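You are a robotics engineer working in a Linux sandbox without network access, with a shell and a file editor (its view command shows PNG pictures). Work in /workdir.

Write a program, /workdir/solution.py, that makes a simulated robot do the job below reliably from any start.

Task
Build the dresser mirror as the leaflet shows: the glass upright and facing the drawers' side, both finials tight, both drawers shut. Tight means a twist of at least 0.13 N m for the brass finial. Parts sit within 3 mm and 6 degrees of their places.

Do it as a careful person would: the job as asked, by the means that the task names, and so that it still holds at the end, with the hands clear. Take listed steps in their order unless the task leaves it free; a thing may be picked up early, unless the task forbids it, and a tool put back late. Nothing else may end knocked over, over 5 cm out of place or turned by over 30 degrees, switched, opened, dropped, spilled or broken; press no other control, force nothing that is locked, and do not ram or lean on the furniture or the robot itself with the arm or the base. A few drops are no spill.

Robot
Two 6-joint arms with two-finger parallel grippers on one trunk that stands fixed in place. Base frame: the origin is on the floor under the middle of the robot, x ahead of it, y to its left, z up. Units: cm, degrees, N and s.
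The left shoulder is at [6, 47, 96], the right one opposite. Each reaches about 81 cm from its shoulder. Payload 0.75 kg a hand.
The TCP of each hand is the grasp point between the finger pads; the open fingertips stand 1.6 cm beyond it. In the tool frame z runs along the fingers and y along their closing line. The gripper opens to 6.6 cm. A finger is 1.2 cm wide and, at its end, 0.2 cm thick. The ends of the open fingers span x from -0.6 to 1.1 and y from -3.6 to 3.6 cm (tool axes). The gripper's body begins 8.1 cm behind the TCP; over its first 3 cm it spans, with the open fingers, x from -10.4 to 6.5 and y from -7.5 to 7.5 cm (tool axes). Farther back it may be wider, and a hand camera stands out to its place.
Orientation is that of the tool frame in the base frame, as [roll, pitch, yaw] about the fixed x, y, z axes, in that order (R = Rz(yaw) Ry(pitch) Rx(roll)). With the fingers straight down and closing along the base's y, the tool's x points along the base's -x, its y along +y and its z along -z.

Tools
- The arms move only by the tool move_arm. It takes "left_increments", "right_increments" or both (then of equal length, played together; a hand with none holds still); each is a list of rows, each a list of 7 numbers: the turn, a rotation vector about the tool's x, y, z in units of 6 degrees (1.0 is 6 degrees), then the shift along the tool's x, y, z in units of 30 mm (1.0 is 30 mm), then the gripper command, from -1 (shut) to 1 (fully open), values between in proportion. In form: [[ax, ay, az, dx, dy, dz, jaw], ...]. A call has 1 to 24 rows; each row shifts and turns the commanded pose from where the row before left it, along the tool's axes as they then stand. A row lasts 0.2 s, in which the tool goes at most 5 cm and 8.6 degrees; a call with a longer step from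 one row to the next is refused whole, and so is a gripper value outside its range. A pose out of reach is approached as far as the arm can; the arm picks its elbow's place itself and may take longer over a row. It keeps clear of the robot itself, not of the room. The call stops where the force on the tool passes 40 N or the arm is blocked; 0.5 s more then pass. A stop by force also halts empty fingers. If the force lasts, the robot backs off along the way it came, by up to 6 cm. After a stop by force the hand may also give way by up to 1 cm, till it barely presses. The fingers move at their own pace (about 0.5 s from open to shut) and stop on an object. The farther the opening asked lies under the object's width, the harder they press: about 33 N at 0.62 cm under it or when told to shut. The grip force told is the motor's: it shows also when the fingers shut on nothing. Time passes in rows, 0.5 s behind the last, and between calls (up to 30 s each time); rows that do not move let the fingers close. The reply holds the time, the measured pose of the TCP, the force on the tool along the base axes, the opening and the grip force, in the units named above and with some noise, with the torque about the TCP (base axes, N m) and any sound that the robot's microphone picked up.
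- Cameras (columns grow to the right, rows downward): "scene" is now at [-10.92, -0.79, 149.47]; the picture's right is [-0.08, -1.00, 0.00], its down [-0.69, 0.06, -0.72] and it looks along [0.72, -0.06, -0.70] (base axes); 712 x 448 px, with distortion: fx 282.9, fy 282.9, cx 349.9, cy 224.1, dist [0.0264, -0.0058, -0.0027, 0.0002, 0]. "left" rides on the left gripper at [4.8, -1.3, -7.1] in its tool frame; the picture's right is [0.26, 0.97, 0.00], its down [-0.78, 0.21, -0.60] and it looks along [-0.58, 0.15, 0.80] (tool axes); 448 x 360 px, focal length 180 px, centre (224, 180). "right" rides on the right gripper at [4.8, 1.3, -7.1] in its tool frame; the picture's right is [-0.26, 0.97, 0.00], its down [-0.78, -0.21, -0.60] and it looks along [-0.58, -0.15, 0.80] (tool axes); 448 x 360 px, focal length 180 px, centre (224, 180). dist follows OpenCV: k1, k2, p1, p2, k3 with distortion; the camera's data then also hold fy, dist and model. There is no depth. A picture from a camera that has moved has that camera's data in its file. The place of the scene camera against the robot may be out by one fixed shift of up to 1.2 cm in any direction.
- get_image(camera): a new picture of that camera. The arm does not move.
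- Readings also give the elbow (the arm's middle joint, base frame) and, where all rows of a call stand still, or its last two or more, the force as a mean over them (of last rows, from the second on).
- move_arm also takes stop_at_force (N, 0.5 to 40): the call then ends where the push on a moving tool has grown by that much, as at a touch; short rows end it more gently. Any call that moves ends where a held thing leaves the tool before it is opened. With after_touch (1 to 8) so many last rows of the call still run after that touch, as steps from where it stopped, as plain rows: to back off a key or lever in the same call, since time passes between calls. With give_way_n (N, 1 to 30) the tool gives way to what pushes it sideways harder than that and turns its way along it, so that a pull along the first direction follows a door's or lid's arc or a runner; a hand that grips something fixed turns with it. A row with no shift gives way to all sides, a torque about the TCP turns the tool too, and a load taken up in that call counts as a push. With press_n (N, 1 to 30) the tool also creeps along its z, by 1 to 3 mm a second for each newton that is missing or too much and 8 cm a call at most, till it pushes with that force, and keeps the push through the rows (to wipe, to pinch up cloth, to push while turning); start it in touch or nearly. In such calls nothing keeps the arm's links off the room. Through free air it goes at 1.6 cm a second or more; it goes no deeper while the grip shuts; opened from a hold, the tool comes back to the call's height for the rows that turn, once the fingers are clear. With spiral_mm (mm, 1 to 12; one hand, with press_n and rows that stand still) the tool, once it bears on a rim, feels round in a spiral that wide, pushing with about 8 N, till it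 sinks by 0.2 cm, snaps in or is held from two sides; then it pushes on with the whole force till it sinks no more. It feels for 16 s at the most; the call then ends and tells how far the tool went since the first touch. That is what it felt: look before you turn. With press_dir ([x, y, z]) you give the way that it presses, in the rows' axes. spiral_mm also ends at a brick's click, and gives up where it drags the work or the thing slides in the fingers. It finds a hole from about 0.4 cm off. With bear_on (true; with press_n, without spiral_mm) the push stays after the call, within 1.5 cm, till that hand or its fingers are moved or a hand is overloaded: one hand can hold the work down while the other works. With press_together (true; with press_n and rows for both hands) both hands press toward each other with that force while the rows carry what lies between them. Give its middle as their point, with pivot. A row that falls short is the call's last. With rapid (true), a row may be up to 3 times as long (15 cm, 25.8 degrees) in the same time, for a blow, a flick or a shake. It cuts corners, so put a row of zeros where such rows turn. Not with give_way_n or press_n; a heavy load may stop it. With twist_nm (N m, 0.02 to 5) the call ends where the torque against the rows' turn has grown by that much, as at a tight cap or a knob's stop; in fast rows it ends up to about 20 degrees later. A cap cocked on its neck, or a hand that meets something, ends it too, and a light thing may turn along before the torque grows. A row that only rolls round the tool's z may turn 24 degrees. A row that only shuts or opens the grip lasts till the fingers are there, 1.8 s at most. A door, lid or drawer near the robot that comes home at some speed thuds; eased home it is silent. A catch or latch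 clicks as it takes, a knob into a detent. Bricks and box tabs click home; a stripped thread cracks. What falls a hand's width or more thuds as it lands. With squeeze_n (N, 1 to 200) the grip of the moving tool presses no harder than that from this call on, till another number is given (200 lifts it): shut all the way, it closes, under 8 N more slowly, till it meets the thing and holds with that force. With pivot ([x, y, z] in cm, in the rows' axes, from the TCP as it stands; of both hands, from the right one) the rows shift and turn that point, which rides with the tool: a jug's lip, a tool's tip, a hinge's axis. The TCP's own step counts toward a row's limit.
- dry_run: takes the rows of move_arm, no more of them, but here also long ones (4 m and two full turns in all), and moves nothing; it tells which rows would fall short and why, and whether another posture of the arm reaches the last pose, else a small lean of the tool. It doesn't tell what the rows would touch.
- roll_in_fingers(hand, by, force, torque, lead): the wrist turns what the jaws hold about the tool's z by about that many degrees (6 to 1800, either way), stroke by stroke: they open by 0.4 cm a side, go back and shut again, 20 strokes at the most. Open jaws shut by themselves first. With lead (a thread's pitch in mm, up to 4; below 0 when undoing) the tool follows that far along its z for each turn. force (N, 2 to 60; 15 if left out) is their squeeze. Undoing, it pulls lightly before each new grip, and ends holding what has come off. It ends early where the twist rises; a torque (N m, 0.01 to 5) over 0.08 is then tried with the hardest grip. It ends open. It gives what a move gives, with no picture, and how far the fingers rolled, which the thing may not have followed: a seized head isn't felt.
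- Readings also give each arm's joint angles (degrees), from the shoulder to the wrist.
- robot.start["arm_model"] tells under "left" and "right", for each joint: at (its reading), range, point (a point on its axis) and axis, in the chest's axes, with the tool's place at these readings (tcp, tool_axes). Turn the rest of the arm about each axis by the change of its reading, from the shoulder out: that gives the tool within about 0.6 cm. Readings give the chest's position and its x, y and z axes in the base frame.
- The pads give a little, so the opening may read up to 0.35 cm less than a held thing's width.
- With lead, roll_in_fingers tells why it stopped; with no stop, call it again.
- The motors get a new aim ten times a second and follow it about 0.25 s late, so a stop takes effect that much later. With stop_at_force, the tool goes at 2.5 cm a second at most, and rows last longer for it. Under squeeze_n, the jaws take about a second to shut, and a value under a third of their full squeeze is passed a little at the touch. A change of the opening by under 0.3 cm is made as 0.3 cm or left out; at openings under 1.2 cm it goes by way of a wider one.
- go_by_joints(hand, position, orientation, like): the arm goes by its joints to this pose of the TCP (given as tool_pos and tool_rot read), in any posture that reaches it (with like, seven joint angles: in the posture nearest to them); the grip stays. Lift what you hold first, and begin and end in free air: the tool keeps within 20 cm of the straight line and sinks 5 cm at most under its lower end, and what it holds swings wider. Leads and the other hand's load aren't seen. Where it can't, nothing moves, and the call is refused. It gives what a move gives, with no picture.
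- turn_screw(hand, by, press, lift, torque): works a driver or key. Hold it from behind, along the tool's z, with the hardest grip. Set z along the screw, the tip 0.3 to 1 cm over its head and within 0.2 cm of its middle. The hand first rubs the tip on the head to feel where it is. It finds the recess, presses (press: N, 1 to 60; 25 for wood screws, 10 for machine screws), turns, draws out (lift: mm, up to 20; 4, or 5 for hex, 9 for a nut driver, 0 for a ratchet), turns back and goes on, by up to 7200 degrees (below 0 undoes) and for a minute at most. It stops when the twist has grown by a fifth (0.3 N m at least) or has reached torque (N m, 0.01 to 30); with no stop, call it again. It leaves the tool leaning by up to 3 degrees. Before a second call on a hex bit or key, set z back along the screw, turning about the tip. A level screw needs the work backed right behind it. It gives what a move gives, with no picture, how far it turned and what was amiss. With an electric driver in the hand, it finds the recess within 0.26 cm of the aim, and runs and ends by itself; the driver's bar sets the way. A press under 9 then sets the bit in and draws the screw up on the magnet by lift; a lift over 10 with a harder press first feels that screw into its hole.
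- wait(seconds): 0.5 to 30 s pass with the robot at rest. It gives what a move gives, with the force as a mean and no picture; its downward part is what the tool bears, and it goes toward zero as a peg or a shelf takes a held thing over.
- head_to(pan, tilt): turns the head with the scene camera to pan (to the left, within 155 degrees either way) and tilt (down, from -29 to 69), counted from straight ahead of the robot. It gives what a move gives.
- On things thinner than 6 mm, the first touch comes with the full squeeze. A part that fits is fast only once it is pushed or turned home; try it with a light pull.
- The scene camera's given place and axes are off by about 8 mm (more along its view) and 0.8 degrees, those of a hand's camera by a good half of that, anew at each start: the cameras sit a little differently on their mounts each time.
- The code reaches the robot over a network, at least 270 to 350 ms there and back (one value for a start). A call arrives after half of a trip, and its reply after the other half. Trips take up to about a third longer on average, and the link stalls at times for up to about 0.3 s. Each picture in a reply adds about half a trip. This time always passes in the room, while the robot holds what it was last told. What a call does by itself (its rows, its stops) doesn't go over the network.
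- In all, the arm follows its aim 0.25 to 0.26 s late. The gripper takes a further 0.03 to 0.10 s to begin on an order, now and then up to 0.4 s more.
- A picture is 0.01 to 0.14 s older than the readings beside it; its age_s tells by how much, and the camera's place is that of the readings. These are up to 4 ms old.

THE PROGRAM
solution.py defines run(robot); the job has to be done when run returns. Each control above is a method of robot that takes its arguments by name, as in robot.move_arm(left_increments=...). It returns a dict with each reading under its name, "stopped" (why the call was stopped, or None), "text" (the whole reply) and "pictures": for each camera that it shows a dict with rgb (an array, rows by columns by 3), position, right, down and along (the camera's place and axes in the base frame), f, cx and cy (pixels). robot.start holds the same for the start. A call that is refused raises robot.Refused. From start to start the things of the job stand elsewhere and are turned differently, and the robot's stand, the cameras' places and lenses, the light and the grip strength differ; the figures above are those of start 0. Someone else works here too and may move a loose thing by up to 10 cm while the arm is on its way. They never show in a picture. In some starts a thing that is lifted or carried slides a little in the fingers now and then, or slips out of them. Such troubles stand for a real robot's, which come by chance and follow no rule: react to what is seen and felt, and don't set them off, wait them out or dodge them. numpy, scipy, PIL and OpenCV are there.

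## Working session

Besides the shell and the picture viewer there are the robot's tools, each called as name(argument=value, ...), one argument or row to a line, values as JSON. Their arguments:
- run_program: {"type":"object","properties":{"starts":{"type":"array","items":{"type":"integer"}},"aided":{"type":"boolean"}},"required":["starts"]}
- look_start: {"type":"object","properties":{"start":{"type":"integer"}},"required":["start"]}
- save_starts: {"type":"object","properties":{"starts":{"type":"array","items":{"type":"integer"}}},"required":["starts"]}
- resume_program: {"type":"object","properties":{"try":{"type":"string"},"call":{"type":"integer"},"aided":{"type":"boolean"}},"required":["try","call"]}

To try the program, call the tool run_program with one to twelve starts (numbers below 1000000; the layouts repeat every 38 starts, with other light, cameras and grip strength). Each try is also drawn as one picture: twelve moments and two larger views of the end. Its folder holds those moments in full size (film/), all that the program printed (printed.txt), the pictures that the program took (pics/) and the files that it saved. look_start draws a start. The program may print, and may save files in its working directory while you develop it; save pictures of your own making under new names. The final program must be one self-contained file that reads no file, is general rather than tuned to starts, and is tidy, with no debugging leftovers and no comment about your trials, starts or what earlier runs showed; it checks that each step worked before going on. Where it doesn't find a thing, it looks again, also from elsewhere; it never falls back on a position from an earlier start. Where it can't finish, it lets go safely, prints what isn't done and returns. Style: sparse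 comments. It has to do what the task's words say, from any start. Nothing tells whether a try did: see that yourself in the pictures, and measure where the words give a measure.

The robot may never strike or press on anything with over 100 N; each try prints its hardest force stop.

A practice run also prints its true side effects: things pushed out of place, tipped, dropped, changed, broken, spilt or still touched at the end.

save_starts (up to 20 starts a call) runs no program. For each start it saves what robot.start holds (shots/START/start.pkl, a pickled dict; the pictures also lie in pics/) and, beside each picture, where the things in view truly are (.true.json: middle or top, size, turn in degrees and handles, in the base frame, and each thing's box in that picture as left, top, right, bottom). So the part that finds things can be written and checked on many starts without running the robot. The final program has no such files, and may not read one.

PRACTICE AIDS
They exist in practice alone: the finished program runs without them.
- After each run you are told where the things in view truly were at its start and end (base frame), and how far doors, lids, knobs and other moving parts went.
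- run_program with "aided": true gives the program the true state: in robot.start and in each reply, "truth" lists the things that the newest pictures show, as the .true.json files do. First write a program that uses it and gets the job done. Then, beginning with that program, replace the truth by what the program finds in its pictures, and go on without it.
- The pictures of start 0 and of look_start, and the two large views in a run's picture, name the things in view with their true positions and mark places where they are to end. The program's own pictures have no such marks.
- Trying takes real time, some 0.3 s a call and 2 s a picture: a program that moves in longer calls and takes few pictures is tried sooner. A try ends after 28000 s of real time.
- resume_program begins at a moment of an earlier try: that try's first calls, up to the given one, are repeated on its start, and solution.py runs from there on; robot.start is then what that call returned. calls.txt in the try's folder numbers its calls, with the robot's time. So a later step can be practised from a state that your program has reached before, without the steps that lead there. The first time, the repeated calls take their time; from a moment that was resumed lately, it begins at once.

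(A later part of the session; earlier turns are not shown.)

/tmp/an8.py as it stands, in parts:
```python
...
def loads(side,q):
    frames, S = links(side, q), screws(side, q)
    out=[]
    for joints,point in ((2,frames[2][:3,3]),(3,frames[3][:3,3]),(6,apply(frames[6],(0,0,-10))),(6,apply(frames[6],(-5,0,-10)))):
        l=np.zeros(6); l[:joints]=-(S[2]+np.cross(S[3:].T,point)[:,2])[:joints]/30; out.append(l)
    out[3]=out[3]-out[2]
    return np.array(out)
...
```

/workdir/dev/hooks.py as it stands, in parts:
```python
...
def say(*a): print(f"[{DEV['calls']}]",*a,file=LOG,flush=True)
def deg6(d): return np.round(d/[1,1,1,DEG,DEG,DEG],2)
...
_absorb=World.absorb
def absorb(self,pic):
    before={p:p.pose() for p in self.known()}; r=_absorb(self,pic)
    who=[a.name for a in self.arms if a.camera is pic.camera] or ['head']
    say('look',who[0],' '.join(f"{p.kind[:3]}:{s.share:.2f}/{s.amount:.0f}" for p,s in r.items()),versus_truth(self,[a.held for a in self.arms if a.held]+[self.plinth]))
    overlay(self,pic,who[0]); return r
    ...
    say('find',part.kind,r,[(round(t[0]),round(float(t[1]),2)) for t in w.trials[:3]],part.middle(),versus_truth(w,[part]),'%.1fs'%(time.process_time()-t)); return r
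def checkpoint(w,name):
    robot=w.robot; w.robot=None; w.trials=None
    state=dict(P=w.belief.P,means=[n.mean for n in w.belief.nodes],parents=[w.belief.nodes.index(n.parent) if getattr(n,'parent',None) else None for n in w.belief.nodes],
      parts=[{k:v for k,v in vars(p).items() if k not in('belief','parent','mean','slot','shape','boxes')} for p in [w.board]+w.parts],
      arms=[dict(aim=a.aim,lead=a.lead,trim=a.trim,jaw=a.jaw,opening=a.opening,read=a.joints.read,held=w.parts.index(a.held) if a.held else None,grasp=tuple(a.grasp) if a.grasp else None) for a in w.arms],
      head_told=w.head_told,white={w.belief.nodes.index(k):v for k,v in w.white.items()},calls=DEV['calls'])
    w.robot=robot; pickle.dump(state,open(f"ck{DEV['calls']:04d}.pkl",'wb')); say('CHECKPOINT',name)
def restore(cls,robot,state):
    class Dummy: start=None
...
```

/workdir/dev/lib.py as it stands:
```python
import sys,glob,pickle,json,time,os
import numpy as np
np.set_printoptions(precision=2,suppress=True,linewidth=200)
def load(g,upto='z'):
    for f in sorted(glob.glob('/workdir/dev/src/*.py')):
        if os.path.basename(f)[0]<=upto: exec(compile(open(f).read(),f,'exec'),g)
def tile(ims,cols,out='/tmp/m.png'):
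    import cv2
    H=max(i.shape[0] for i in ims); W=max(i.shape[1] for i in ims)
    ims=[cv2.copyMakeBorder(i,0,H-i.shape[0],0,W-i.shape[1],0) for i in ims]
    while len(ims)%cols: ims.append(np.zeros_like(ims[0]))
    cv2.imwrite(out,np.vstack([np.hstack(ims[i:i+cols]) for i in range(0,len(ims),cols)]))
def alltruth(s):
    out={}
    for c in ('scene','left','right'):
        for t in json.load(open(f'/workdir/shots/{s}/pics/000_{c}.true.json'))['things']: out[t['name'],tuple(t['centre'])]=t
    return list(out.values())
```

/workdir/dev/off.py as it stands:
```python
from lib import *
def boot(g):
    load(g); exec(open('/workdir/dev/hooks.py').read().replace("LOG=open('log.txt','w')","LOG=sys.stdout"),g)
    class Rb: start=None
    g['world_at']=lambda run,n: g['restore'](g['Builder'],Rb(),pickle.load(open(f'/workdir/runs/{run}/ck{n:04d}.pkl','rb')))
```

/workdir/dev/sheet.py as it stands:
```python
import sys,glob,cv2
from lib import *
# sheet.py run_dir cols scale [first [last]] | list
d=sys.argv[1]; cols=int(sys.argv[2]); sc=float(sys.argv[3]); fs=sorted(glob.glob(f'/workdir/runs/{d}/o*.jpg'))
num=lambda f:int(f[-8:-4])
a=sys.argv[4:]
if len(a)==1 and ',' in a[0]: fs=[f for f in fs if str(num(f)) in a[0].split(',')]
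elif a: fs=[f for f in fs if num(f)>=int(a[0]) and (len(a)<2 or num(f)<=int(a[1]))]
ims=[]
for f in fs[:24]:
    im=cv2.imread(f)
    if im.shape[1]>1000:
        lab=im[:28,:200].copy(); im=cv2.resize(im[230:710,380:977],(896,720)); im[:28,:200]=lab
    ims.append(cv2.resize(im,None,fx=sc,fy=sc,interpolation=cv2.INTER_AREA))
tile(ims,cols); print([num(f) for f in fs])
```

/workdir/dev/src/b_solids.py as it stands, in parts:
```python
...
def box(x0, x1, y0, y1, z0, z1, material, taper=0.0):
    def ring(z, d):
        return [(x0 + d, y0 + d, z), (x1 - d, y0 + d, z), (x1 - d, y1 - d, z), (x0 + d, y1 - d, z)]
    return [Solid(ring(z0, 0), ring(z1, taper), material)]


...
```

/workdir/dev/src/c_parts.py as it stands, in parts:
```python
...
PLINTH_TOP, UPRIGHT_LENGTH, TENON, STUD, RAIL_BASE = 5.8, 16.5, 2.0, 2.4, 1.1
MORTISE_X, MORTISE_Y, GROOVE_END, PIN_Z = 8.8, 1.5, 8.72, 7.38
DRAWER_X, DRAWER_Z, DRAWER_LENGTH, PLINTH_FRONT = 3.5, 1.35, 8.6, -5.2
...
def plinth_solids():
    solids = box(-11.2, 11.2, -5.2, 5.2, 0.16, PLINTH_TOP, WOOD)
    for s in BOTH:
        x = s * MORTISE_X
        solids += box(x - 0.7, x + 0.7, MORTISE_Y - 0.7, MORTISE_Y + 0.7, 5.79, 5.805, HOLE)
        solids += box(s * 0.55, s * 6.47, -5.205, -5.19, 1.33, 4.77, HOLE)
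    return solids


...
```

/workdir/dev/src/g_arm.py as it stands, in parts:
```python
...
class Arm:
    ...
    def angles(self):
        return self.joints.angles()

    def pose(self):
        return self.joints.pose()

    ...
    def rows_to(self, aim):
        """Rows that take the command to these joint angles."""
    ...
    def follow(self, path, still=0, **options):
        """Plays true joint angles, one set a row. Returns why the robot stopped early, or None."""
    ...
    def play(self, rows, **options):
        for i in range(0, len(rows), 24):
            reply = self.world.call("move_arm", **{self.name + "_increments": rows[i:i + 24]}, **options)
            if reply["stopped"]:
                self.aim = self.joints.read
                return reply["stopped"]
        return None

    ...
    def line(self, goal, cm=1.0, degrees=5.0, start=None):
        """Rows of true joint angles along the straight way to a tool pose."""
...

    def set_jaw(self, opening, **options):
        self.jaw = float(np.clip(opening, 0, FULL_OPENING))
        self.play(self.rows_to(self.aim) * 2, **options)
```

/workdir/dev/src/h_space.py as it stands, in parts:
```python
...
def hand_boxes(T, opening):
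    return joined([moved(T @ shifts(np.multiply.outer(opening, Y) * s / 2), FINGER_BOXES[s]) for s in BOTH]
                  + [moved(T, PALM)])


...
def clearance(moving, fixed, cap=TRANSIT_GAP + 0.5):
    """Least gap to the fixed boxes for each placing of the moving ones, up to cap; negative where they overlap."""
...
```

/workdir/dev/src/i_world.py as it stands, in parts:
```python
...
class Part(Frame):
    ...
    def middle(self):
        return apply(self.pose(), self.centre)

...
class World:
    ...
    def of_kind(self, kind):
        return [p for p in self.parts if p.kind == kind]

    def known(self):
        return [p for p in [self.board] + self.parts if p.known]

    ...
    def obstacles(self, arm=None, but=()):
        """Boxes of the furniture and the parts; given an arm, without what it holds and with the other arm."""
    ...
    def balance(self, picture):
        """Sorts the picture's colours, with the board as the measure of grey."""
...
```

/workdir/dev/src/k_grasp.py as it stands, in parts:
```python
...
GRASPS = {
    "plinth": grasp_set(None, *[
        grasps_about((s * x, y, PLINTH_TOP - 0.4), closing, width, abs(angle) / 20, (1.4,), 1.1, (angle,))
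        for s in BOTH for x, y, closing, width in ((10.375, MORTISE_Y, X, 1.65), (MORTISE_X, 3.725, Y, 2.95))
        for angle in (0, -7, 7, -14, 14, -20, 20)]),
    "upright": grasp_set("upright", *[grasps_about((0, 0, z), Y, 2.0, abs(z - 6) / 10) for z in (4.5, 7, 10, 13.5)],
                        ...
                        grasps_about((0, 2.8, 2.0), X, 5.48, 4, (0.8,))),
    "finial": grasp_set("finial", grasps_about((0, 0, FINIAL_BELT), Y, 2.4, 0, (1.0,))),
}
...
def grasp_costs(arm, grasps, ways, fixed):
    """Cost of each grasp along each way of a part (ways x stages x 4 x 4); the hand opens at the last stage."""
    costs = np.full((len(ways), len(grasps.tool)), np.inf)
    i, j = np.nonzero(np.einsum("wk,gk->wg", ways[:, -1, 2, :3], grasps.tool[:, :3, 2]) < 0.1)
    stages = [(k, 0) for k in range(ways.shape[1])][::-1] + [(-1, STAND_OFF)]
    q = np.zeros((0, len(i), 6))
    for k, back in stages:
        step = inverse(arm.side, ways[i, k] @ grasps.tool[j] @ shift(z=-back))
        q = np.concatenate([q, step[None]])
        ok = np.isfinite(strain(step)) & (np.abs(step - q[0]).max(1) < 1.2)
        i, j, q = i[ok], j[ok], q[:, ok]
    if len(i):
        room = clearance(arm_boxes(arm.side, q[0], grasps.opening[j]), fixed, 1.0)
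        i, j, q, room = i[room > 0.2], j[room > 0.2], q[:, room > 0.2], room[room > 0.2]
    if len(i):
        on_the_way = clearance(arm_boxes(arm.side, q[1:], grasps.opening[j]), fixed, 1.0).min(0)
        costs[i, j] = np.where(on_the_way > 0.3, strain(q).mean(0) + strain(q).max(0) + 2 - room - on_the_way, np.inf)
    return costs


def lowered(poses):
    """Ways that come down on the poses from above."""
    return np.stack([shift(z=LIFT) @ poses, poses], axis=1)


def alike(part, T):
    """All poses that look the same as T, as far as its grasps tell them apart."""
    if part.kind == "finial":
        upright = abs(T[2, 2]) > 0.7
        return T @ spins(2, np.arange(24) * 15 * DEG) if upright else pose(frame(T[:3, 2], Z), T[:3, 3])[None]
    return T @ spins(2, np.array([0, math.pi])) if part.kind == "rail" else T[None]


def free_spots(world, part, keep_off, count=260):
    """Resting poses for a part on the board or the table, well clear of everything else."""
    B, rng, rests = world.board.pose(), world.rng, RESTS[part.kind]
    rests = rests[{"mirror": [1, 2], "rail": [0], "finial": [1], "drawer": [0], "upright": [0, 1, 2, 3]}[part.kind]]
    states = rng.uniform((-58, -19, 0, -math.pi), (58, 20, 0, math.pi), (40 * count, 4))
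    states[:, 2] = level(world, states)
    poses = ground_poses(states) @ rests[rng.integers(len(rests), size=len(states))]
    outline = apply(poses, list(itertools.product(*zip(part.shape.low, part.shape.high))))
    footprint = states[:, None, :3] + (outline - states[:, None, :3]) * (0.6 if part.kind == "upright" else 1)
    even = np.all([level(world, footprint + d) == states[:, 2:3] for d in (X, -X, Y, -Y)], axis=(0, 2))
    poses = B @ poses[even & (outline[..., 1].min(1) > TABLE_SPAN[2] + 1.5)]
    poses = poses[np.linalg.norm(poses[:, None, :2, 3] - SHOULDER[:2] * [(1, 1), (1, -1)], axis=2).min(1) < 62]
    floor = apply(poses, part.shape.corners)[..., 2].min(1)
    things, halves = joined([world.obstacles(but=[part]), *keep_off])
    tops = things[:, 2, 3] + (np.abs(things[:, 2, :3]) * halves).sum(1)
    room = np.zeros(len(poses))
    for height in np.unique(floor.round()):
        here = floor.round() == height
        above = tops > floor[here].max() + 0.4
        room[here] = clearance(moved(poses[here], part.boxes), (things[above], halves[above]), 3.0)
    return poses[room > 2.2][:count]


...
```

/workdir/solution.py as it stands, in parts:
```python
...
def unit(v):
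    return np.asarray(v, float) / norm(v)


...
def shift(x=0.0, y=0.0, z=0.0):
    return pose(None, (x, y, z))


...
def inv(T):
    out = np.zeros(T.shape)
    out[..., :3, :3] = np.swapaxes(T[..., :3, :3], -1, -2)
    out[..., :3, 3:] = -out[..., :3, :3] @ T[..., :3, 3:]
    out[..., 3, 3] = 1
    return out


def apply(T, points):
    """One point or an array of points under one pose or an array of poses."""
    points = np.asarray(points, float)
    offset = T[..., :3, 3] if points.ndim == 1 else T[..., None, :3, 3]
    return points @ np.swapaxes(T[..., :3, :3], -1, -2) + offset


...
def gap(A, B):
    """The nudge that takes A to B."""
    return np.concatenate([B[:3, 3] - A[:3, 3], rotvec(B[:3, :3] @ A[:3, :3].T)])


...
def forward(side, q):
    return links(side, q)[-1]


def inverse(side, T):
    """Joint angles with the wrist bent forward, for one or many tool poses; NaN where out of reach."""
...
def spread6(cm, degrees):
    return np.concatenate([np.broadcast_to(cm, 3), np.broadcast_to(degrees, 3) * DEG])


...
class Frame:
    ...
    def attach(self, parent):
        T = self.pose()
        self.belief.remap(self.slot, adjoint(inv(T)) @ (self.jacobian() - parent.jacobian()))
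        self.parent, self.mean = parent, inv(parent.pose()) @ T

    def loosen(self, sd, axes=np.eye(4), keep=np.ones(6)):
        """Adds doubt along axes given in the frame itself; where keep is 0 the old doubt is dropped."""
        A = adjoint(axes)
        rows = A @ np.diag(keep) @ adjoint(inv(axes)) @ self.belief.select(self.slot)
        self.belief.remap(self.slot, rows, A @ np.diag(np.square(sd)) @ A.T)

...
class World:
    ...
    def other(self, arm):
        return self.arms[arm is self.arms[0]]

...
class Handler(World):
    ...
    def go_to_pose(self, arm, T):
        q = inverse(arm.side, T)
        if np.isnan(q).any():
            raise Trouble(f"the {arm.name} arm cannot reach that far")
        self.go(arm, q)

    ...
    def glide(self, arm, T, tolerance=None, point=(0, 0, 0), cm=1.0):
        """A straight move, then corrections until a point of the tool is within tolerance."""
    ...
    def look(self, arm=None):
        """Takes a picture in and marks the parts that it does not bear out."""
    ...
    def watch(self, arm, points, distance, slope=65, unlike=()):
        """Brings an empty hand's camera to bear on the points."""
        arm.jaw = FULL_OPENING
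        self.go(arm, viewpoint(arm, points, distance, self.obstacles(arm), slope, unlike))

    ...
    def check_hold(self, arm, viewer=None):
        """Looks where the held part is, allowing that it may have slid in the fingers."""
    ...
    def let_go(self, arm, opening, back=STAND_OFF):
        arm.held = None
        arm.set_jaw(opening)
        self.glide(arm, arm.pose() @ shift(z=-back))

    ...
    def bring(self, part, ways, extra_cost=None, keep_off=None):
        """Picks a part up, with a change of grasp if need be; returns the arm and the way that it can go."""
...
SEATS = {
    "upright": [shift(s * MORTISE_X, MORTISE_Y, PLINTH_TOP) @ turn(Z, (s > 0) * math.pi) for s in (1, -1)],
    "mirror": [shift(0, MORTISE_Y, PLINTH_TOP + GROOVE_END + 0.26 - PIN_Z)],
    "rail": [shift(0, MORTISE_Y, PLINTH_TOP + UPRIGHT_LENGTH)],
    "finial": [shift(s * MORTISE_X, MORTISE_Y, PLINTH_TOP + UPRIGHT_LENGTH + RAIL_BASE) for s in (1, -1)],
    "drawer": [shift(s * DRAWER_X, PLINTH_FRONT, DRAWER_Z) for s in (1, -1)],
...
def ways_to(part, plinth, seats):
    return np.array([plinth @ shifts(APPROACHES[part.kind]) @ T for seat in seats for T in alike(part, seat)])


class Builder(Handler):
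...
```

View /tmp/m.png

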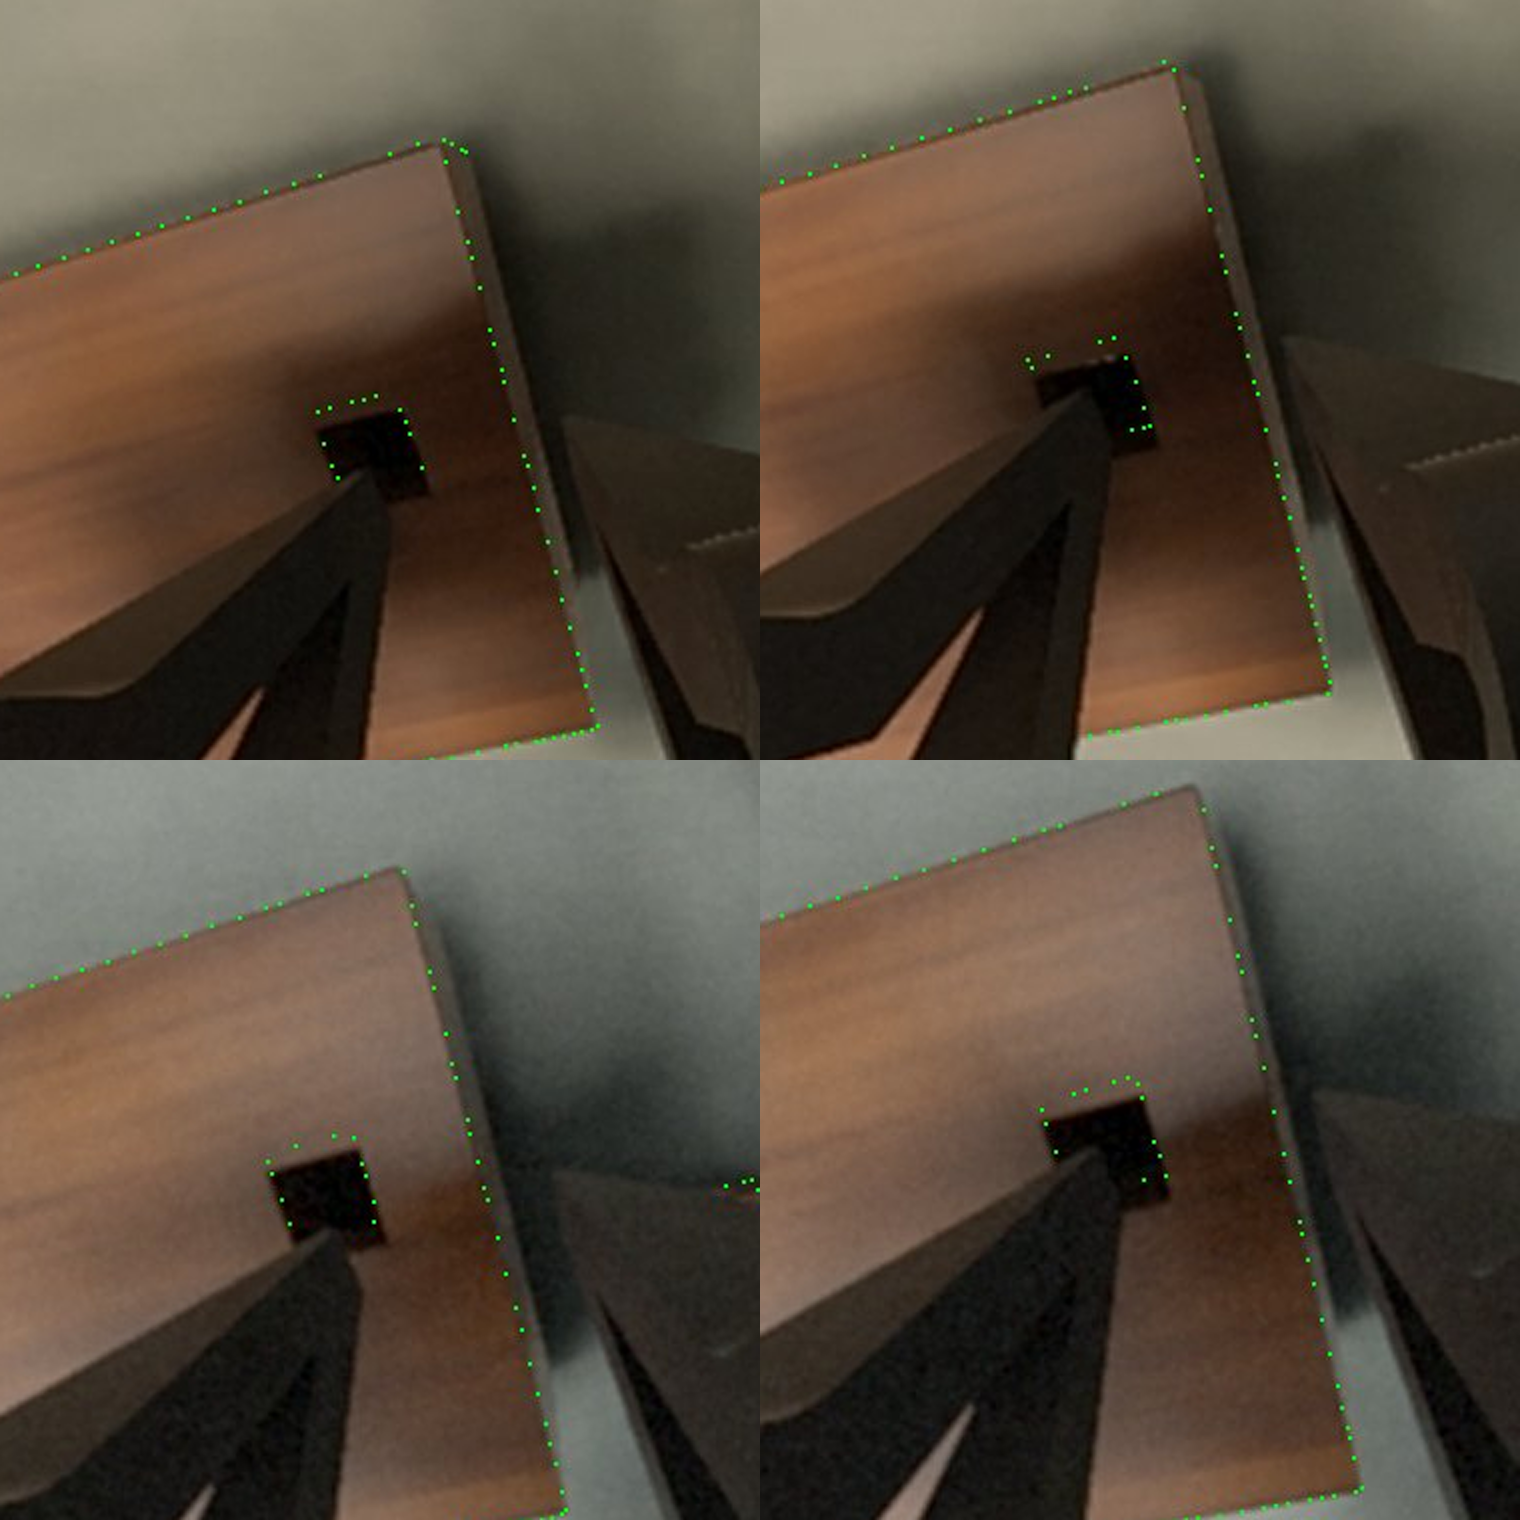

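```bash
cd /workdir/dev; ls /tmp/*.py; python3 - <<'E'
def sub(f,a,b):
    s=open(f).read(); assert s.count(a)==1,(f,a,s.count(a)); open(f,'w').write(s.replace(a,b))
sub('src/c_parts.py','8.8, 1.5, 8.72','8.8, 1.2, 8.72')
sub('src/c_parts.py','box(x - 0.7, x + 0.7, MORTISE_Y - 0.7, MORTISE_Y + 0.7,','box(x - 0.73, x + 0.73, MORTISE_Y - 0.73, MORTISE_Y + 0.73,')
sub('hooks.py','''def checkpoint(w,name):
    robot=w.robot; w.robot=None; w.trials=None
    state=dict(''','''def checkpoint(w,name):
    pickle.dump(state_of(w),open(f"ck{DEV['calls']:04d}.pkl",'wb')); say('CHECKPOINT',name)
def state_of(w):
    return dict(''')
sub('hooks.py','''    w.robot=robot; pickle.dump(state,open(f"ck{DEV['calls']:04d}.pkl",'wb')); say('CHECKPOINT',name)
''','')
sub('hooks.py','''    before={p:p.pose() for p in self.known()}; r=_absorb(self,pic)
''','''    before=pickle.dumps(state_of(self)); r=_absorb(self,pic)
    if self.robot and hasattr(self.robot,'move_arm'):
        pickle.dump(dict(before=before,after=pickle.dumps(state_of(self)),png=cv2.imencode('.png',pic.rgb)[1],f=pic.f,centre=pic.centre,told=pic.told,camera=self.belief.nodes.index(pic.camera),truth=DEV['truth'],
            support={self.belief.nodes.index(k):tuple(v) for k,v in r.items()}),open(f"l{DEV['calls']:04d}.pkl",'wb'))
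    else: return r
''')
open('off.py','a').write('''    def look_at(run,n,which='after'):
        import cv2
        d=pickle.load(open(f'/workdir/runs/{run}/l{n:04d}.pkl','rb')); w=g['restore'](g['Builder'],Rb(),pickle.loads(d[which])); T=d['told']
        p=g['Picture'](dict(rgb=cv2.imdecode(d['png'],1),f=d['f'],cx=d['centre'][0]+.5,cy=d['centre'][1]+.5,along=T[:3,2],right=T[:3,0],position=T[:3,3]))
        for a in w.arms:
            for s,f in a.fingers.items(): f.mean=g['shift'](y=s*a.opening/2)
        p.camera=w.belief.nodes[d['camera']]; w.balance(p); p.d=d; return w,p
    g['look_at']=look_at
''')
E
cat /tmp/t3.py
```

```text
/tmp/an10.py
/tmp/an8.py
/tmp/an8b.py
/tmp/bp.py
/tmp/c.py
/tmp/e1.py
/tmp/e2.py
/tmp/e3.py
/tmp/f1.py
/tmp/f2.py
/tmp/f3.py
/tmp/f4.py
/tmp/f5.py
/tmp/f6.py
/tmp/k.py
/tmp/m.py
/tmp/show.py
/tmp/t1.py
/tmp/t2.py
/tmp/t3.py
/tmp/t4.py
/tmp/tab.py
import sys; sys.path.insert(0,'/workdir/dev')
from lib import *
t0=time.time(); load(globals()); print('import',time.time()-t0, {k:len(g.tool) for k,g in GRASPS.items()})
exec(open('/workdir/dev/hooks.py').read().replace("LOG=open('log.txt','w')","LOG=sys.stdout"))
class Rb:
    def __init__(s,st): s.start=st
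def ideal(s):
    st=pickle.load(open(f'/workdir/shots/{s}/start.pkl','rb')); w=Handler(Rb(st)); tr=alltruth(s); items=truth_items(tr)
    B=[T for n,T in items if n=='board'][0]; w.board.reset(None,B,np.zeros(6)); w.board.known=True
    for t in tr:
        if 'finial' in t['name']: items.append(('finial',pose(rot(Z*t['yaw']*DEG),[*t['centre'][:2],74.9])@RESTS['finial'][0]))
    for n,T in items:
        ps=[p for p in w.of_kind(n) if not p.known]
        if ps: ps[0].reset(w.board,inv(B)@T,np.zeros(6)); ps[0].known=True
    for a in w.arms: a.joints.read=REST
    return w
if __name__=='__main__':
  for s in map(int,sys.argv[1:]):
    w=ideal(s); t0=time.time(); g=work_spot(w)
    try:
        way,hit,st=plan_slide(w,g); print(s,'from',deg6(np.r_[plinth_state(w),0,0])[[0,1,3]],'goal',deg6(np.r_[g,0,0])[[0,1,3]],'awk %.1f'%awkwardness(w,g),len(way),[p.kind for p in hit],[(a.name,int(g),GRASPS['plinth'].cost[g]*20,len(p)) for a,g,p in st],'%.1fs'%(time.time()-t0))
    except Trouble as e: print(s,e)
```

```bash
cd /workdir/dev; cat > /tmp/t5.py <<'E'
import sys; sys.path.insert(0,'/workdir/dev')
from off import *
boot(globals())
for run,n in (('011_start0',11),('011_start26',28)):
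    n=int(sorted(glob.glob(f'/workdir/runs/{run}/ck*'))[-1][-8:-4])
    w=world_at(run,n)
    for part in w.of_kind('finial'):
        G=GRASPS['finial']; fixed=w.obstacles(but=[part]); starts=alike(part,part.pose())
        take=np.array([grasp_costs(a,G,lowered(starts),fixed) for a in w.arms])
        print(run,part.middle(),part.pose()[:3,2],len(G.tool),np.isfinite(take).sum((1,2)),take.min())
        T=starts[0]@G.tool; print(' room',np.round(clearance(hand_boxes(T,G.opening),fixed),2)[T[:,2,2]<-.3], np.round(np.degrees(np.arccos(-T[:,2,2])))[T[:,2,2]<-.3])
        spots=free_spots(w,part,[]); lay=np.array([grasp_costs(a,G,lowered(spots),fixed) for a in w.arms]); print(' spots',len(spots),np.isfinite(lay).any(1).sum(1), (np.isfinite(lay).any(1)&np.isfinite(take).any(1)).sum(1))
E
OMP_NUM_THREADS=1 python3 /tmp/t5.py
```

```text
011_start0 [46.68 -8.44 76.08] [ 0.62  0.79 -0.  ] 48 [0 1] 0.7871143890656422
 room [-1.25 -4.97  0.13 -5.72  0.11 -2.52  0.17  0.21  0.3   0.3   0.2   0.17 -0.4  -0.1  -1.11 -1.41 -4.47 -2.13] [60. 60. 45. 45. 30. 30. 15. 15.  0.  0. 15. 15. 30. 30. 45. 45. 60. 60.]
 spots 260 [15 15] [0 0]
011_start0 [39.43  9.99 75.82] [0.68 0.73 0.02] 48 [0 0] inf
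 room [-4.57 -5.   -4.27 -3.61 -2.43 -2.64 -2.06 -2.29 -1.1  -1.7  -0.29 -0.83 -0.04 -0.13  0.02 -0.11 -1.   -0.8 ] [59. 59. 44. 44. 29. 29. 14. 14.  1.  1. 16. 16. 31. 31. 46. 46. 61. 61.]
 spots 260 [20 18] [0 0]
011_start26 [42.8  -4.44 76.  ] [ 0.78  0.62 -0.  ] 48 [0 2] 0.8376686909509867
 room [-2.56 -6.13 -2.04 -6.62  0.1  -2.56  0.16  0.2   0.29  0.29  0.2   0.16  0.19  0.1  -0.65 -0.22 -3.49 -1.26] [60. 60. 45. 45. 30. 30. 15. 15.  0.  0. 15. 15. 30. 30. 45. 45. 60. 60.]
 spots 260 [22 16] [0 0]
011_start26 [36.41 -2.21 76.02] [-0.21  0.98  0.  ] 48 [3 4] 0.6958635825052364
 room [-1.25 -3.8   0.13  0.12  0.11  0.2   0.17  0.22  0.3   0.3   0.22  0.17  0.2   0.11 -0.77 -0.2  -4.7  -1.25] [60. 60. 45. 45. 30. 30. 15. 15.  0.  0. 15. 15. 30. 30. 45. 45. 60. 60.]
 spots 260 [19 18] [1 1]
```

```bash
cd /workdir/dev; python3 - <<'E'
def sub(f,a,b):
    s=open(f).read(); assert s.count(a)==1,(f,a,s.count(a)); open(f,'w').write(s.replace(a,b))
sub('src/g_arm.py','''    def set_jaw(self''','''    def press(self, direction, force, rows=2, **options):
        """Creeps along a direction of the base frame until it pushes with that force."""
        turned = inverse(self.side, shift(*0.1 * direction) @ self.pose()) - self.angles()
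        along = unit((inv(forward(self.side, self.aim)) @ forward(self.side, self.aim + turned))[:3, 3])
        self.play(self.rows_to(self.aim) * rows, press_n=force, press_dir=along.tolist(), **options)
        self.aim = self.joints.read

    def set_jaw(self''')
sub('src/k_grasp.py','FINIAL_BELT), Y, 2.4, 0, (1.0,))','FINIAL_BELT), Y, 2.4, 0, (1.1,))')
sub('src/k_grasp.py','i[room > 0.2], j[room > 0.2], q[:, room > 0.2], room[room > 0.2]','i[room > 0.1], j[room > 0.1], q[:, room > 0.1], room[room > 0.1]')
sub('src/k_grasp.py','"finial": [1]','"finial": [0, 1, 1]')
E
cat > res.sh <<'E'
#!/bin/sh
# res.sh run n ex.py : build with that checkpoint embedded
cd /workdir/dev
python3 - "$1" "$2" > /tmp/state.py <<'P'
import sys,base64,zlib
b=open(f'/workdir/runs/{sys.argv[1]}/ck{int(sys.argv[2]):04d}.pkl','rb').read()
print("import base64,zlib\nSTATE=pickle.loads(zlib.decompress(base64.b64decode(%r)))"%base64.b64encode(zlib.compress(b)))
P
cat src/*.py hooks.py /tmp/state.py "$3" > ../solution.py; python3 -m py_compile ../solution.py && echo built; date
E
chmod +x res.sh
cat >> hooks.py <<'E'
def guarded(robot,job):
    w=restore(Builder,robot,STATE) if 'STATE' in globals() else Builder(robot)
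    if 'STATE' in globals():
        for a in w.arms:
            for s,f in a.fingers.items(): f.mean=shift(y=s*a.opening/2)
    try: job(w)
    except Exception:
        say(traceback.format_exc()); print(traceback.format_exc()[-200:])
    checkpoint(w,'end'); say('cpu',time.process_time()-DEV['t0'])
E
cat > ex8.py <<'E'
def job(w):
    pl=w.plinth; ups=sorted(w.of_kind('upright'),key=lambda p:p.middle()[0])
    part=ups[0]; seats=SEATS['upright']
    arm,k=w.bring(part,ways_to(part,pl.pose(),seats)); seat=seats[k]; checkpoint(w,'lifted')
    tool=lambda h: pl.pose()@shift(z=h)@seat@inv(part.mean)
    off=lambda: deg6(gap(seat@shift(z=-2),inv(pl.pose())@part.pose()@shift(z=-2)))
    w.go_to_pose(arm,tool(5)); w.check_hold(arm); say('off',off())
    helper=w.other(arm)
    w.watch(helper,apply(pl.pose()@seat,[(0,0,0),(0,0,3),(0,0,8)]),15,30,[arm.camera.pose()[:3,2]])
    w.check_hold(arm,helper); say('off',off())
    tip=lambda: apply(part.mean,(0,0,-2))
    w.glide(arm,tool(2.7),0.2,tip())
    w.look(arm); say('off',off()); w.look(helper); say('off',off())
    w.glide(arm,tool(2.4),0.12,tip()); say('off',off()); checkpoint(w,'lined')
    arm.press(-Z,15,spiral_mm=4); say('off',off(),arm.force)
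    w.check_hold(arm,helper); say('off',off()); w.look(arm); say('off',off())
    checkpoint(w,'pressed')
    w.let_go(arm,arm.grasp.opening); part.attach(pl); part.loosen(spread6(.2,2)); w.look(helper); say('off',off()); w.look(arm); say('off',off())
def run(robot): guarded(robot,job)
E
./res.sh 011_start1 53 ex8.py
```

```text
built
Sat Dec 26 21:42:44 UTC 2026
```

resume_program(
  try="011_start1",
  call=53,
  aided=true,
)

```text
start 1: the program ran to its end; ended at 181 s after 28 calls; force stops 0; side effects: none; picture: runs/012_start1/film.png
truly, at the start (base frame, cm): mirror plinth middle [52.0, 0.0, 77.8], turned -90.0 degrees; mirror upright middle [36.5, 24.5, 76.8], turned -56.0 degrees; trinket drawer middle [53.8, 20.7, 76.7], turned 23.0 degrees; mirror upright middle [42.5, 24.5, 76.8], turned -56.0 degrees; trinket drawer middle [37.1, -10.8, 76.7], turned -154.0 degrees; framed mirror middle [58.5, -25.0, 82.0], turned -90.0 degrees; crest rail middle [46.6, -33.6, 76.7], turned -79.0 degrees; brass finial middle [34.4, -25.9, 76.1], turned -110.0 degrees; brass finial middle [35.9, -31.4, 76.1], turned 179.0 degrees; mirror project board middle [47.0, 0.0, 75.2], turned -90.0 degrees
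truly, at the end (base frame, cm): mirror plinth middle [39.0, 0.1, 77.8], turned -95.0 degrees; mirror upright middle [39.4, -8.8, 89.1], turned 84.0 degrees; trinket drawer middle [53.9, 20.7, 76.7], turned 23.0 degrees; mirror upright middle [42.5, 24.5, 76.8], turned -137.0 degrees; trinket drawer middle [57.1, -56.2, 75.8], turned 72.0 degrees; framed mirror middle [58.5, -25.0, 82.0], turned -90.0 degrees; crest rail middle [46.6, -33.6, 76.7], turned -79.0 degrees; brass finial middle [34.7, -26.0, 76.1], turned -32.0 degrees; brass finial middle [35.9, -31.2, 76.1], turned 91.0 degrees; mirror project board middle [47.0, 0.0, 75.2], turned -90.0 degrees
```

```bash
cd /workdir/dev; cut -c1-420 ../runs/012_start1/log.txt; python3 sheet.py 012_start1 3 0.6 60
```

```text
[53] plan upright left 73 cost 0.4 take 0.4 direct
[55]   mv r 28 at [ 32.2 -49.2 108.7] miss [ 0.2   0.03  0.01 -0.13  0.31  0.35] F [6.5 0.  3.1] w 2.77
[56]   mv l 15 at [36.4 24.7 82.3] miss [ 0.02  0.11 -0.26  0.23  0.38  0.24] F [0.9 0.9 2.5] w 4.4
[57] look left boa:0.99/172 upr:0.97/187 upr:0.85/116 dra:0.95/57  pli err[-0.2 -0.4 -0. ] t0
[58]   mv l 4 at [36.3 24.  80. ] miss [-0.12  0.13 -0.12  0.44  0.56  0.19] F [-6.4  3.8  3.3] w 4.4
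[59] look left boa:0.98/166 upr:0.97/175 upr:0.94/96 dra:0.83/17  pli err[-0.2 -0.4 -0.1] t0
[60]   mv l 6 at [36.5 23.4 77.6] miss [ 0.    0.21 -0.11  0.18 -0.04 -0.17] F [-6.1  3.8  3.5] w 4.4
[61]   jaw l 0.0 -> 1.92 28.0 F [-3.9  3.8  1.7]
[62]   mv l 5 at [36.4 23.4 81.4] miss [-0.15  0.06 -0.26  0.16  0.4  -0.63] F [-1.9  1.9 -6.9] w 1.92
[63] look left boa:0.99/72 upr:0.97/159 upr:0.95/127 dra:0.91/38  upr err[ 0.  -0.5 -0.1] t90 pli err[-0.2 -0.5 -0.1] t0
[63] CHECKPOINT lifted
[65]   mv l 30 at [39.1 -8.2 92.8] miss [-0.01  0.15 -0.55  0.21  0.52 -0.12] F [-3.9  4.4  0.9] w 1.92
[66] look left boa:0.99/79 mir:0.93/321 upr:0.97/152 rai:0.96/55 dra:0.91/106 fin:0.94/34  upr err[-0.3 -0.5  0. ] t0 pli err[-0.1 -0.5 -0. ] t0
[66] off [-0.2   0.02  4.49 -0.06  0.05  0.3 ]
[67]   mv r 19 at [ 32.6 -13.4  92.8] miss [ 0.07 -0.18 -0.02 -0.58  0.33  0.04] F [ 0.3 -0.2  3.2] w 6.59
[68] look right boa:0.97/251 pli:0.94/373 mir:0.90/171 upr:0.86/256 upr:0.91/100 rai:0.98/126 dra:0.98/83  upr err[-0.1 -0.6  0. ] t0 pli err[-0.1 -0.5 -0.1] t0
[68] off [-0.1   0.08  4.53  0.18 -0.23  1.74]
[69]   mv l 3 at [39.2 -8.3 90.6] miss [-0.05  0.09 -0.39  0.58 -0.12 -0.11] F [-8.7  8.4  1.9] w 1.92
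[70]   mv l 3 at [39.2 -8.3 90.8] miss [-0.06  0.05 -0.26  0.28 -0.06 -0.11] F [-2.  -0.2 -4.2] w 1.92
[71]   mv l 3 at [39.2 -8.3 90.9] miss [-0.04  0.06 -0.1   0.12  0.21 -0.18] F [-1.7  0.7 -5.8] w 1.92
[72] look left boa:1.00/87 mir:0.89/324 upr:0.97/199 rai:0.98/112 dra:0.98/96 fin:0.84/48 fin:0.69/30  upr err[-0.1 -0.6 -0.1] t0 pli err[-0.1 -0.5 -0.1] t0
[72] off [-0.06 -0.05  2.64 -0.09  0.07 -0.18]
[73] look right boa:0.96/248 pli:0.91/390 mir:0.87/173 upr:0.97/237 upr:0.92/94 rai:0.98/126 dra:0.96/49  upr err[-0.1 -0.5 -0.1] t0 pli err[-0.1 -0.5 -0.1] t0
[73] off [-0.07 -0.02  2.69 -0.11  0.05  0.46]
[74]   mv l 2 at [39.3 -8.4 90.6] miss [ 0.05 -0.02 -0.06  0.05  0.13  0.07] F [-8.1  7.   2.5] w 1.92
[74] off [ 0.01  0.03  2.34 -0.13  0.04  0.07]
[74] CHECKPOINT lined
[75] move_arm {'press_n': 15, 'press_dir': [0.9615637594494626, -0.023322883111736598, 0.2735894362667758], 'spiral_mm': 4} -> None | left joints allow a turn about the tool's z of: [50.0, -300.0] the left tool went since the first touch: [0.14, -0.15, -0.23]
[75] off [ 0.59  0.22  0.01  0.12 -2.12 -1.45] [ 5.2 -6.8  7.7]
[76] look right upr:0.41/188 boa:0.99/216 pli:0.70/351 mir:0.86/169 upr:0.93/97 rai:0.98/125 dra:1.00/15  upr err[-0.1 -0.6 -0.2] t1 pli err[-0.3 -0.5 -0.1] t0
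[76] look right boa:0.99/217 pli:0.71/350 mir:0.86/169 upr:1.00/181 upr:0.94/96 rai:0.99/124 dra:1.00/15  upr err[ 0.1 -0.4 -0.1] t1 pli err[-0.3 -0.5 -0.1] t0
[76] off [-0.01  0.05  0.08 -1.79  0.16  0.23]
[77] look left boa:0.96/100 pli:0.96/41 mir:0.89/310 upr:0.95/185 rai:0.97/75 dra:0.94/90 fin:0.87/34 fin:0.68/48  upr err[-0.  -0.5 -0.2] t1 pli err[-0.3 -0.5 -0.1] t0
[77] off [-0.    0.07  0.06 -0.89  0.52  0.25]
[77] CHECKPOINT pressed
[78]   jaw l 4.4 -> 4.4 0.0 F [ 1.  -2.7  2.1]
[79]   mv l 6 at [40.3 -3.2 88.5] miss [ 0.2   0.21  0.02  0.67 -0.78  0.58] F [ 8.3 -8.1 -5.7] w 4.4
[80] look right upr:0.08/143 boa:0.92/250 pli:0.72/391 mir:0.88/168 upr:0.86/93 rai:0.98/124 dra:0.96/33  pli err[-0.2 -0.5 -0.1] t0
[80] off [-5.77  0.64  0.44  0.37  2.78  1.17]
[81] look left upr:0.26/209 boa:0.98/111 pli:0.80/82 mir:0.93/343 rai:0.99/31 dra:0.94/87 fin:0.88/21 fin:0.70/24  pli err[-0.2 -0.5 -0.1] t0
[81] off [-5.75  0.64  0.49  0.49  2.66  1.16]
[81] CHECKPOINT end
[81] cpu 4.1173277630000005
[63, 66, 68, 72, 73, 76, 77, 80, 81]
```

View /tmp/m.png

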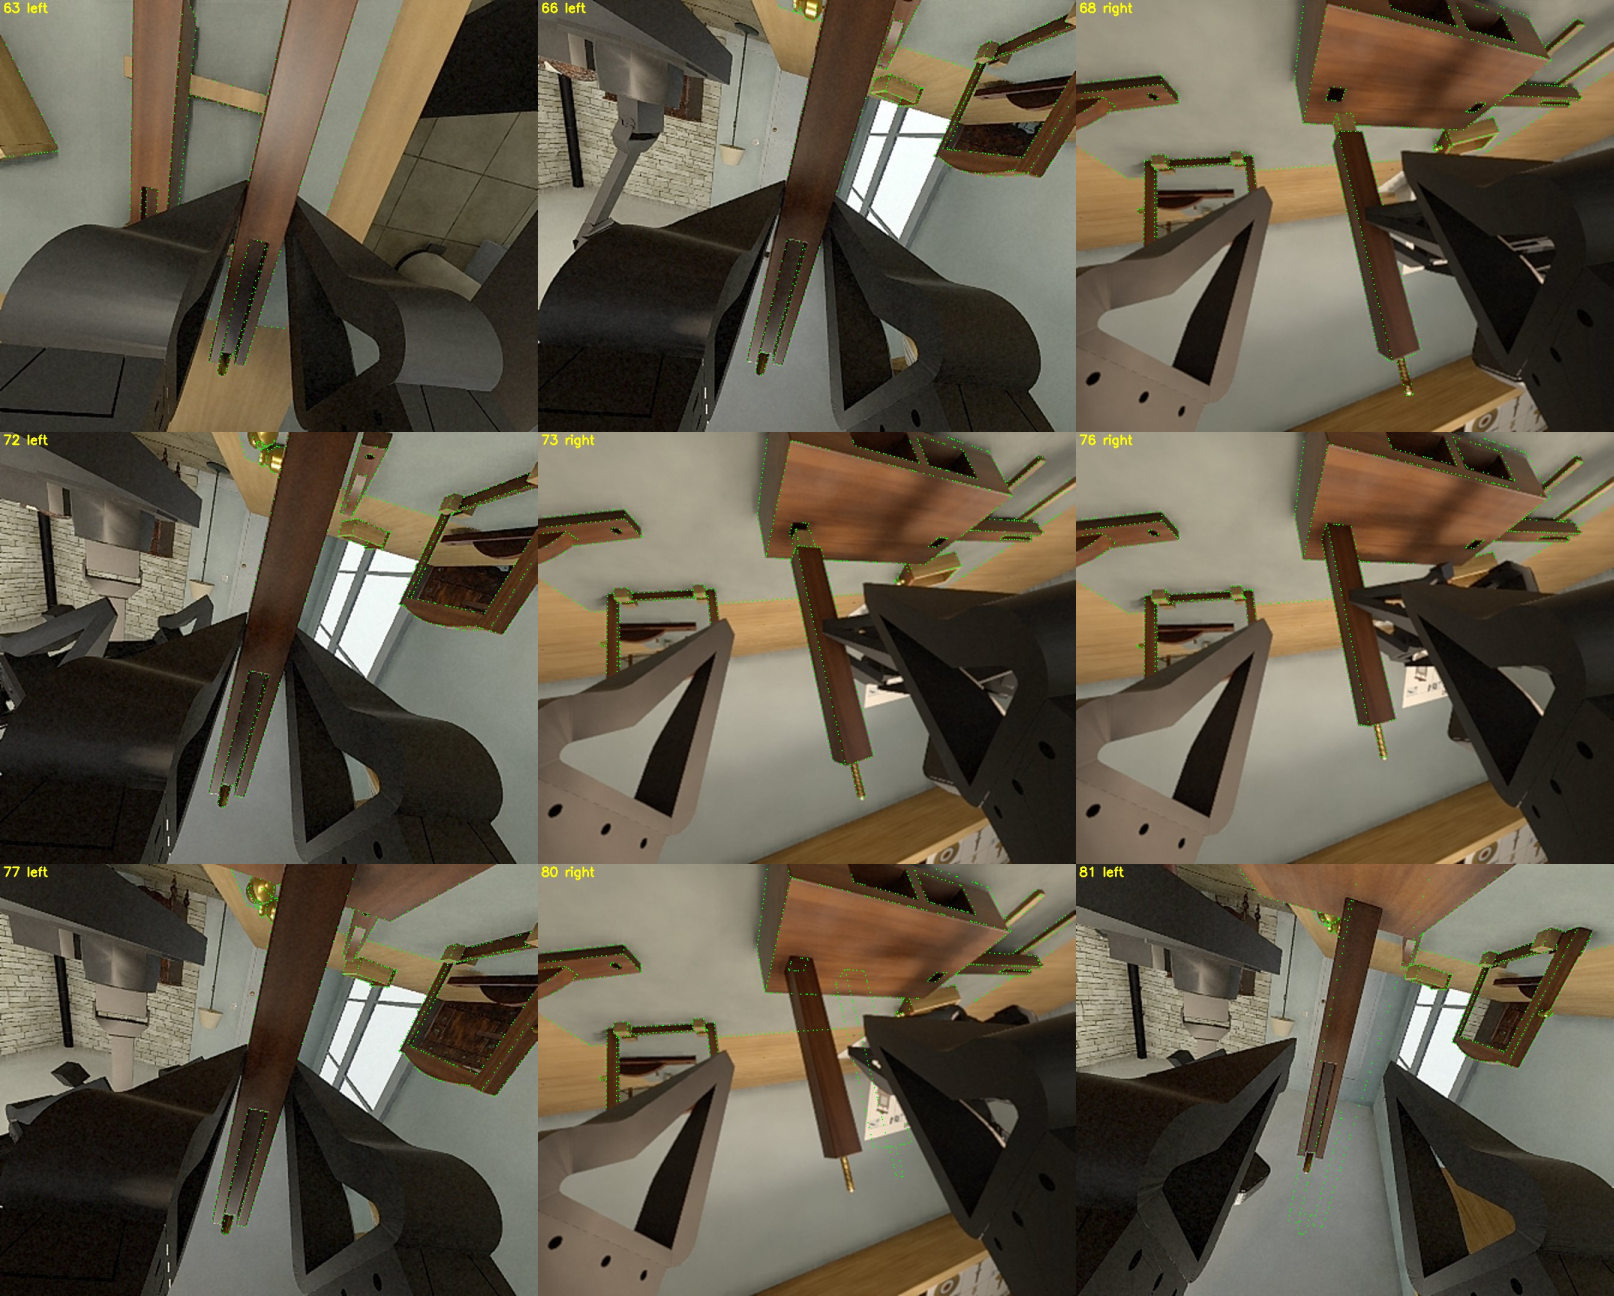

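```bash
cd /workdir/dev; cat > ex9.py <<'E'
def job(w):
    pl=w.plinth; arm,helper=w.arms; part=arm.held; seat=SEATS['upright'][0]
    off=lambda: deg6(gap(seat@shift(z=-2),inv(pl.pose())@part.pose()@shift(z=-2)))
    for F in (5,15,28):
        arm.press(-Z,F); say(DEV['reply']['text'] if F==5 else ''); say('off',off(),arm.force)
        pl.loosen(spread6((.1,.1,0),(0,0,.5)))
        w.check_hold(arm,helper); say('off',off())
        T=arm.pose()
        arm.follow(arm.line(shift(z=0.9)@T,0.2),still=2); pl.loosen(spread6((.1,.1,.3),(1,1.5,.5))); w.check_hold(arm,helper); say('pulled',off(),arm.force,pl.pose()[:3,3],[t for t in DEV['truth'] if 'plinth' in t['name']])
def run(robot): guarded(robot,job)
E
./res.sh 012_start1 74 ex9.py; sed -n '50,58p;72,78p' ../runs/012_start1/calls.txt; head -3 ../runs/012_start1/calls.txt
```

```text
built
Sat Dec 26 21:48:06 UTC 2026
50 107.9 s move_arm
51 110.0 s move_arm
52 110.4 s get_image
53 111.0 s get_image
54 116.9 s move_arm
55 118.7 s move_arm
56 122.8 s move_arm
57 123.1 s get_image
58 125.3 s move_arm
72 152.4 s get_image
73 153.2 s get_image
74 155.1 s move_arm
75 174.1 s move_arm
76 174.5 s get_image
77 175.6 s get_image
78 177.6 s move_arm
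1 0.2 s get_image
2 4.3 s move_arm
3 4.7 s get_image
```

resume_program(
  try="012_start1",
  call=74,
  aided=true,
)

```text
start 1: the program ran to its end; ended at 157 s after 2 calls; force stops 0; side effects: none; picture: runs/013_start1/film.png
truly, at the start (base frame, cm): mirror plinth middle [52.0, 0.0, 77.8], turned -90.0 degrees; mirror upright middle [36.5, 24.5, 76.8], turned -56.0 degrees; trinket drawer middle [53.8, 20.7, 76.7], turned 23.0 degrees; mirror upright middle [42.5, 24.5, 76.8], turned -56.0 degrees; trinket drawer middle [37.1, -10.8, 76.7], turned -154.0 degrees; framed mirror middle [58.5, -25.0, 82.0], turned -90.0 degrees; crest rail middle [46.6, -33.6, 76.7], turned -79.0 degrees; brass finial middle [34.4, -25.9, 76.1], turned -110.0 degrees; brass finial middle [35.9, -31.4, 76.1], turned 179.0 degrees; mirror project board middle [47.0, 0.0, 75.2], turned -90.0 degrees
truly, at the end (base frame, cm): mirror plinth middle [38.8, 0.1, 77.8], turned -94.0 degrees; mirror upright middle [36.4, 24.6, 76.8], turned -145.0 degrees; trinket drawer middle [53.8, 20.7, 76.7], turned 23.0 degrees; mirror upright middle [42.5, 24.5, 76.8], turned -140.0 degrees; trinket drawer middle [57.1, -56.2, 75.8], turned 72.0 degrees; framed mirror middle [58.5, -25.0, 82.0], turned -90.0 degrees; crest rail middle [46.6, -33.6, 76.7], turned -79.0 degrees; brass finial middle [34.6, -26.0, 76.1], turned -32.0 degrees; brass finial middle [35.9, -31.1, 76.1], turned 91.0 degrees; mirror project board middle [47.0, 0.0, 75.2], turned -90.0 degrees
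~~~~~~~~~~~~^^^^^^^^^^^^
  File "solution.py", line 1556, in check_hold
    raise Trouble(f"the {part.kind} has slipped from the fingers")
<run_path>.Trouble: the upright has slipped from the fingers
```

```bash
cd /workdir/dev; cut -c1-520 ../runs/013_start1/log.txt
```

```text
[75] move_arm {'press_n': 5, 'press_dir': [0.9615637594494626, -0.023322883111736598, 0.2735894362667758]} -> None | left joints allow a turn about the tool's z of: [50.0, -290.0]
[75] clock: 156.5
left_tool_pos: [38.07, -8.05, 88.43]
left_tool_rot: [-177.6, 73.3, 82.7]
left_contact_force: [-7.6, 8.8, 3.9]
left_mean force: [-7.98, 7.55, 2.95]
left_moment: [0.13, -0.06, 0.14]
left_grip_width: 0.0
left_finger_force: 21.1
left_joint angles: [45.7, 47.8, 0.0, 78.0, 96.9, 51.4, -122.1]
left_elbow: [24.29, 28.2, 111.7]
right_tool_pos: [31.79, -12.79, 92.21]
right_tool_rot: [174.9, 39.8, -156.8]
right_contact_force: [0.3, -0.4, 3.0]
right_mean force: [-0.37, -0.88, 2.52]
right_moment: [-0.11, 0.02, -0.12]
right_grip_width: 6.59
right_finger_force: 0.0
right_joint angles: [61.8, 2.8, 0.0, 124.6, -50.2, 25.2, 77.8]
right_elbow: [9.52, -40.49, 125.72]
left joints allow a turn about the tool's z of: [50.0, -290.0]
chest position: [-0.0, -0.01, 96.0]
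chest axes: [[1.0, 0.0, 0.0], [0.0, 1.0, 0.0], [0.0, 0.0, 1.0]]
head pan, tilt: [0.0, 46.0]
[75] off [-0.29 -0.62  0.28 -1.7   0.62  0.01] [-7.6  8.8  3.9]
[76] look right upr:0.03/190 boa:0.84/222 pli:0.81/370 mir:0.87/160 upr:0.94/92 rai:0.98/131 dra:1.00/20  upr err[  2.5 -33.7  12.5] t90 pli err[-0.1 -0.5 -0.1] t0
[76] look right upr:0.05/196 boa:0.84/222 pli:0.81/370 mir:0.87/160 upr:0.94/92 rai:0.98/131 dra:1.00/20  upr err[  2.5 -33.7  12.5] t90 pli err[-0.1 -0.5 -0.1] t0
[76] look right upr:0.08/187 boa:0.84/222 pli:0.81/370 mir:0.87/160 upr:0.94/92 rai:0.98/131 dra:1.00/20  upr err[  2.5 -33.7  12.5] t90 pli err[-0.1 -0.5 -0.1] t0
[76] Traceback (most recent call last):
  File "solution.py", line 1828, in guarded
    try: job(w)
         ~~~^^^
  File "solution.py", line 1840, in job
    w.check_hold(arm,helper); say('off',off())
    ~~~~~~~~~~~~^^^^^^^^^^^^
  File "solution.py", line 1556, in check_hold
    raise Trouble(f"the {part.kind} has slipped from the fingers")
<run_path>.Trouble: the upright has slipped from the fingers

[76] CHECKPOINT end
[76] cpu 1.108439596
```

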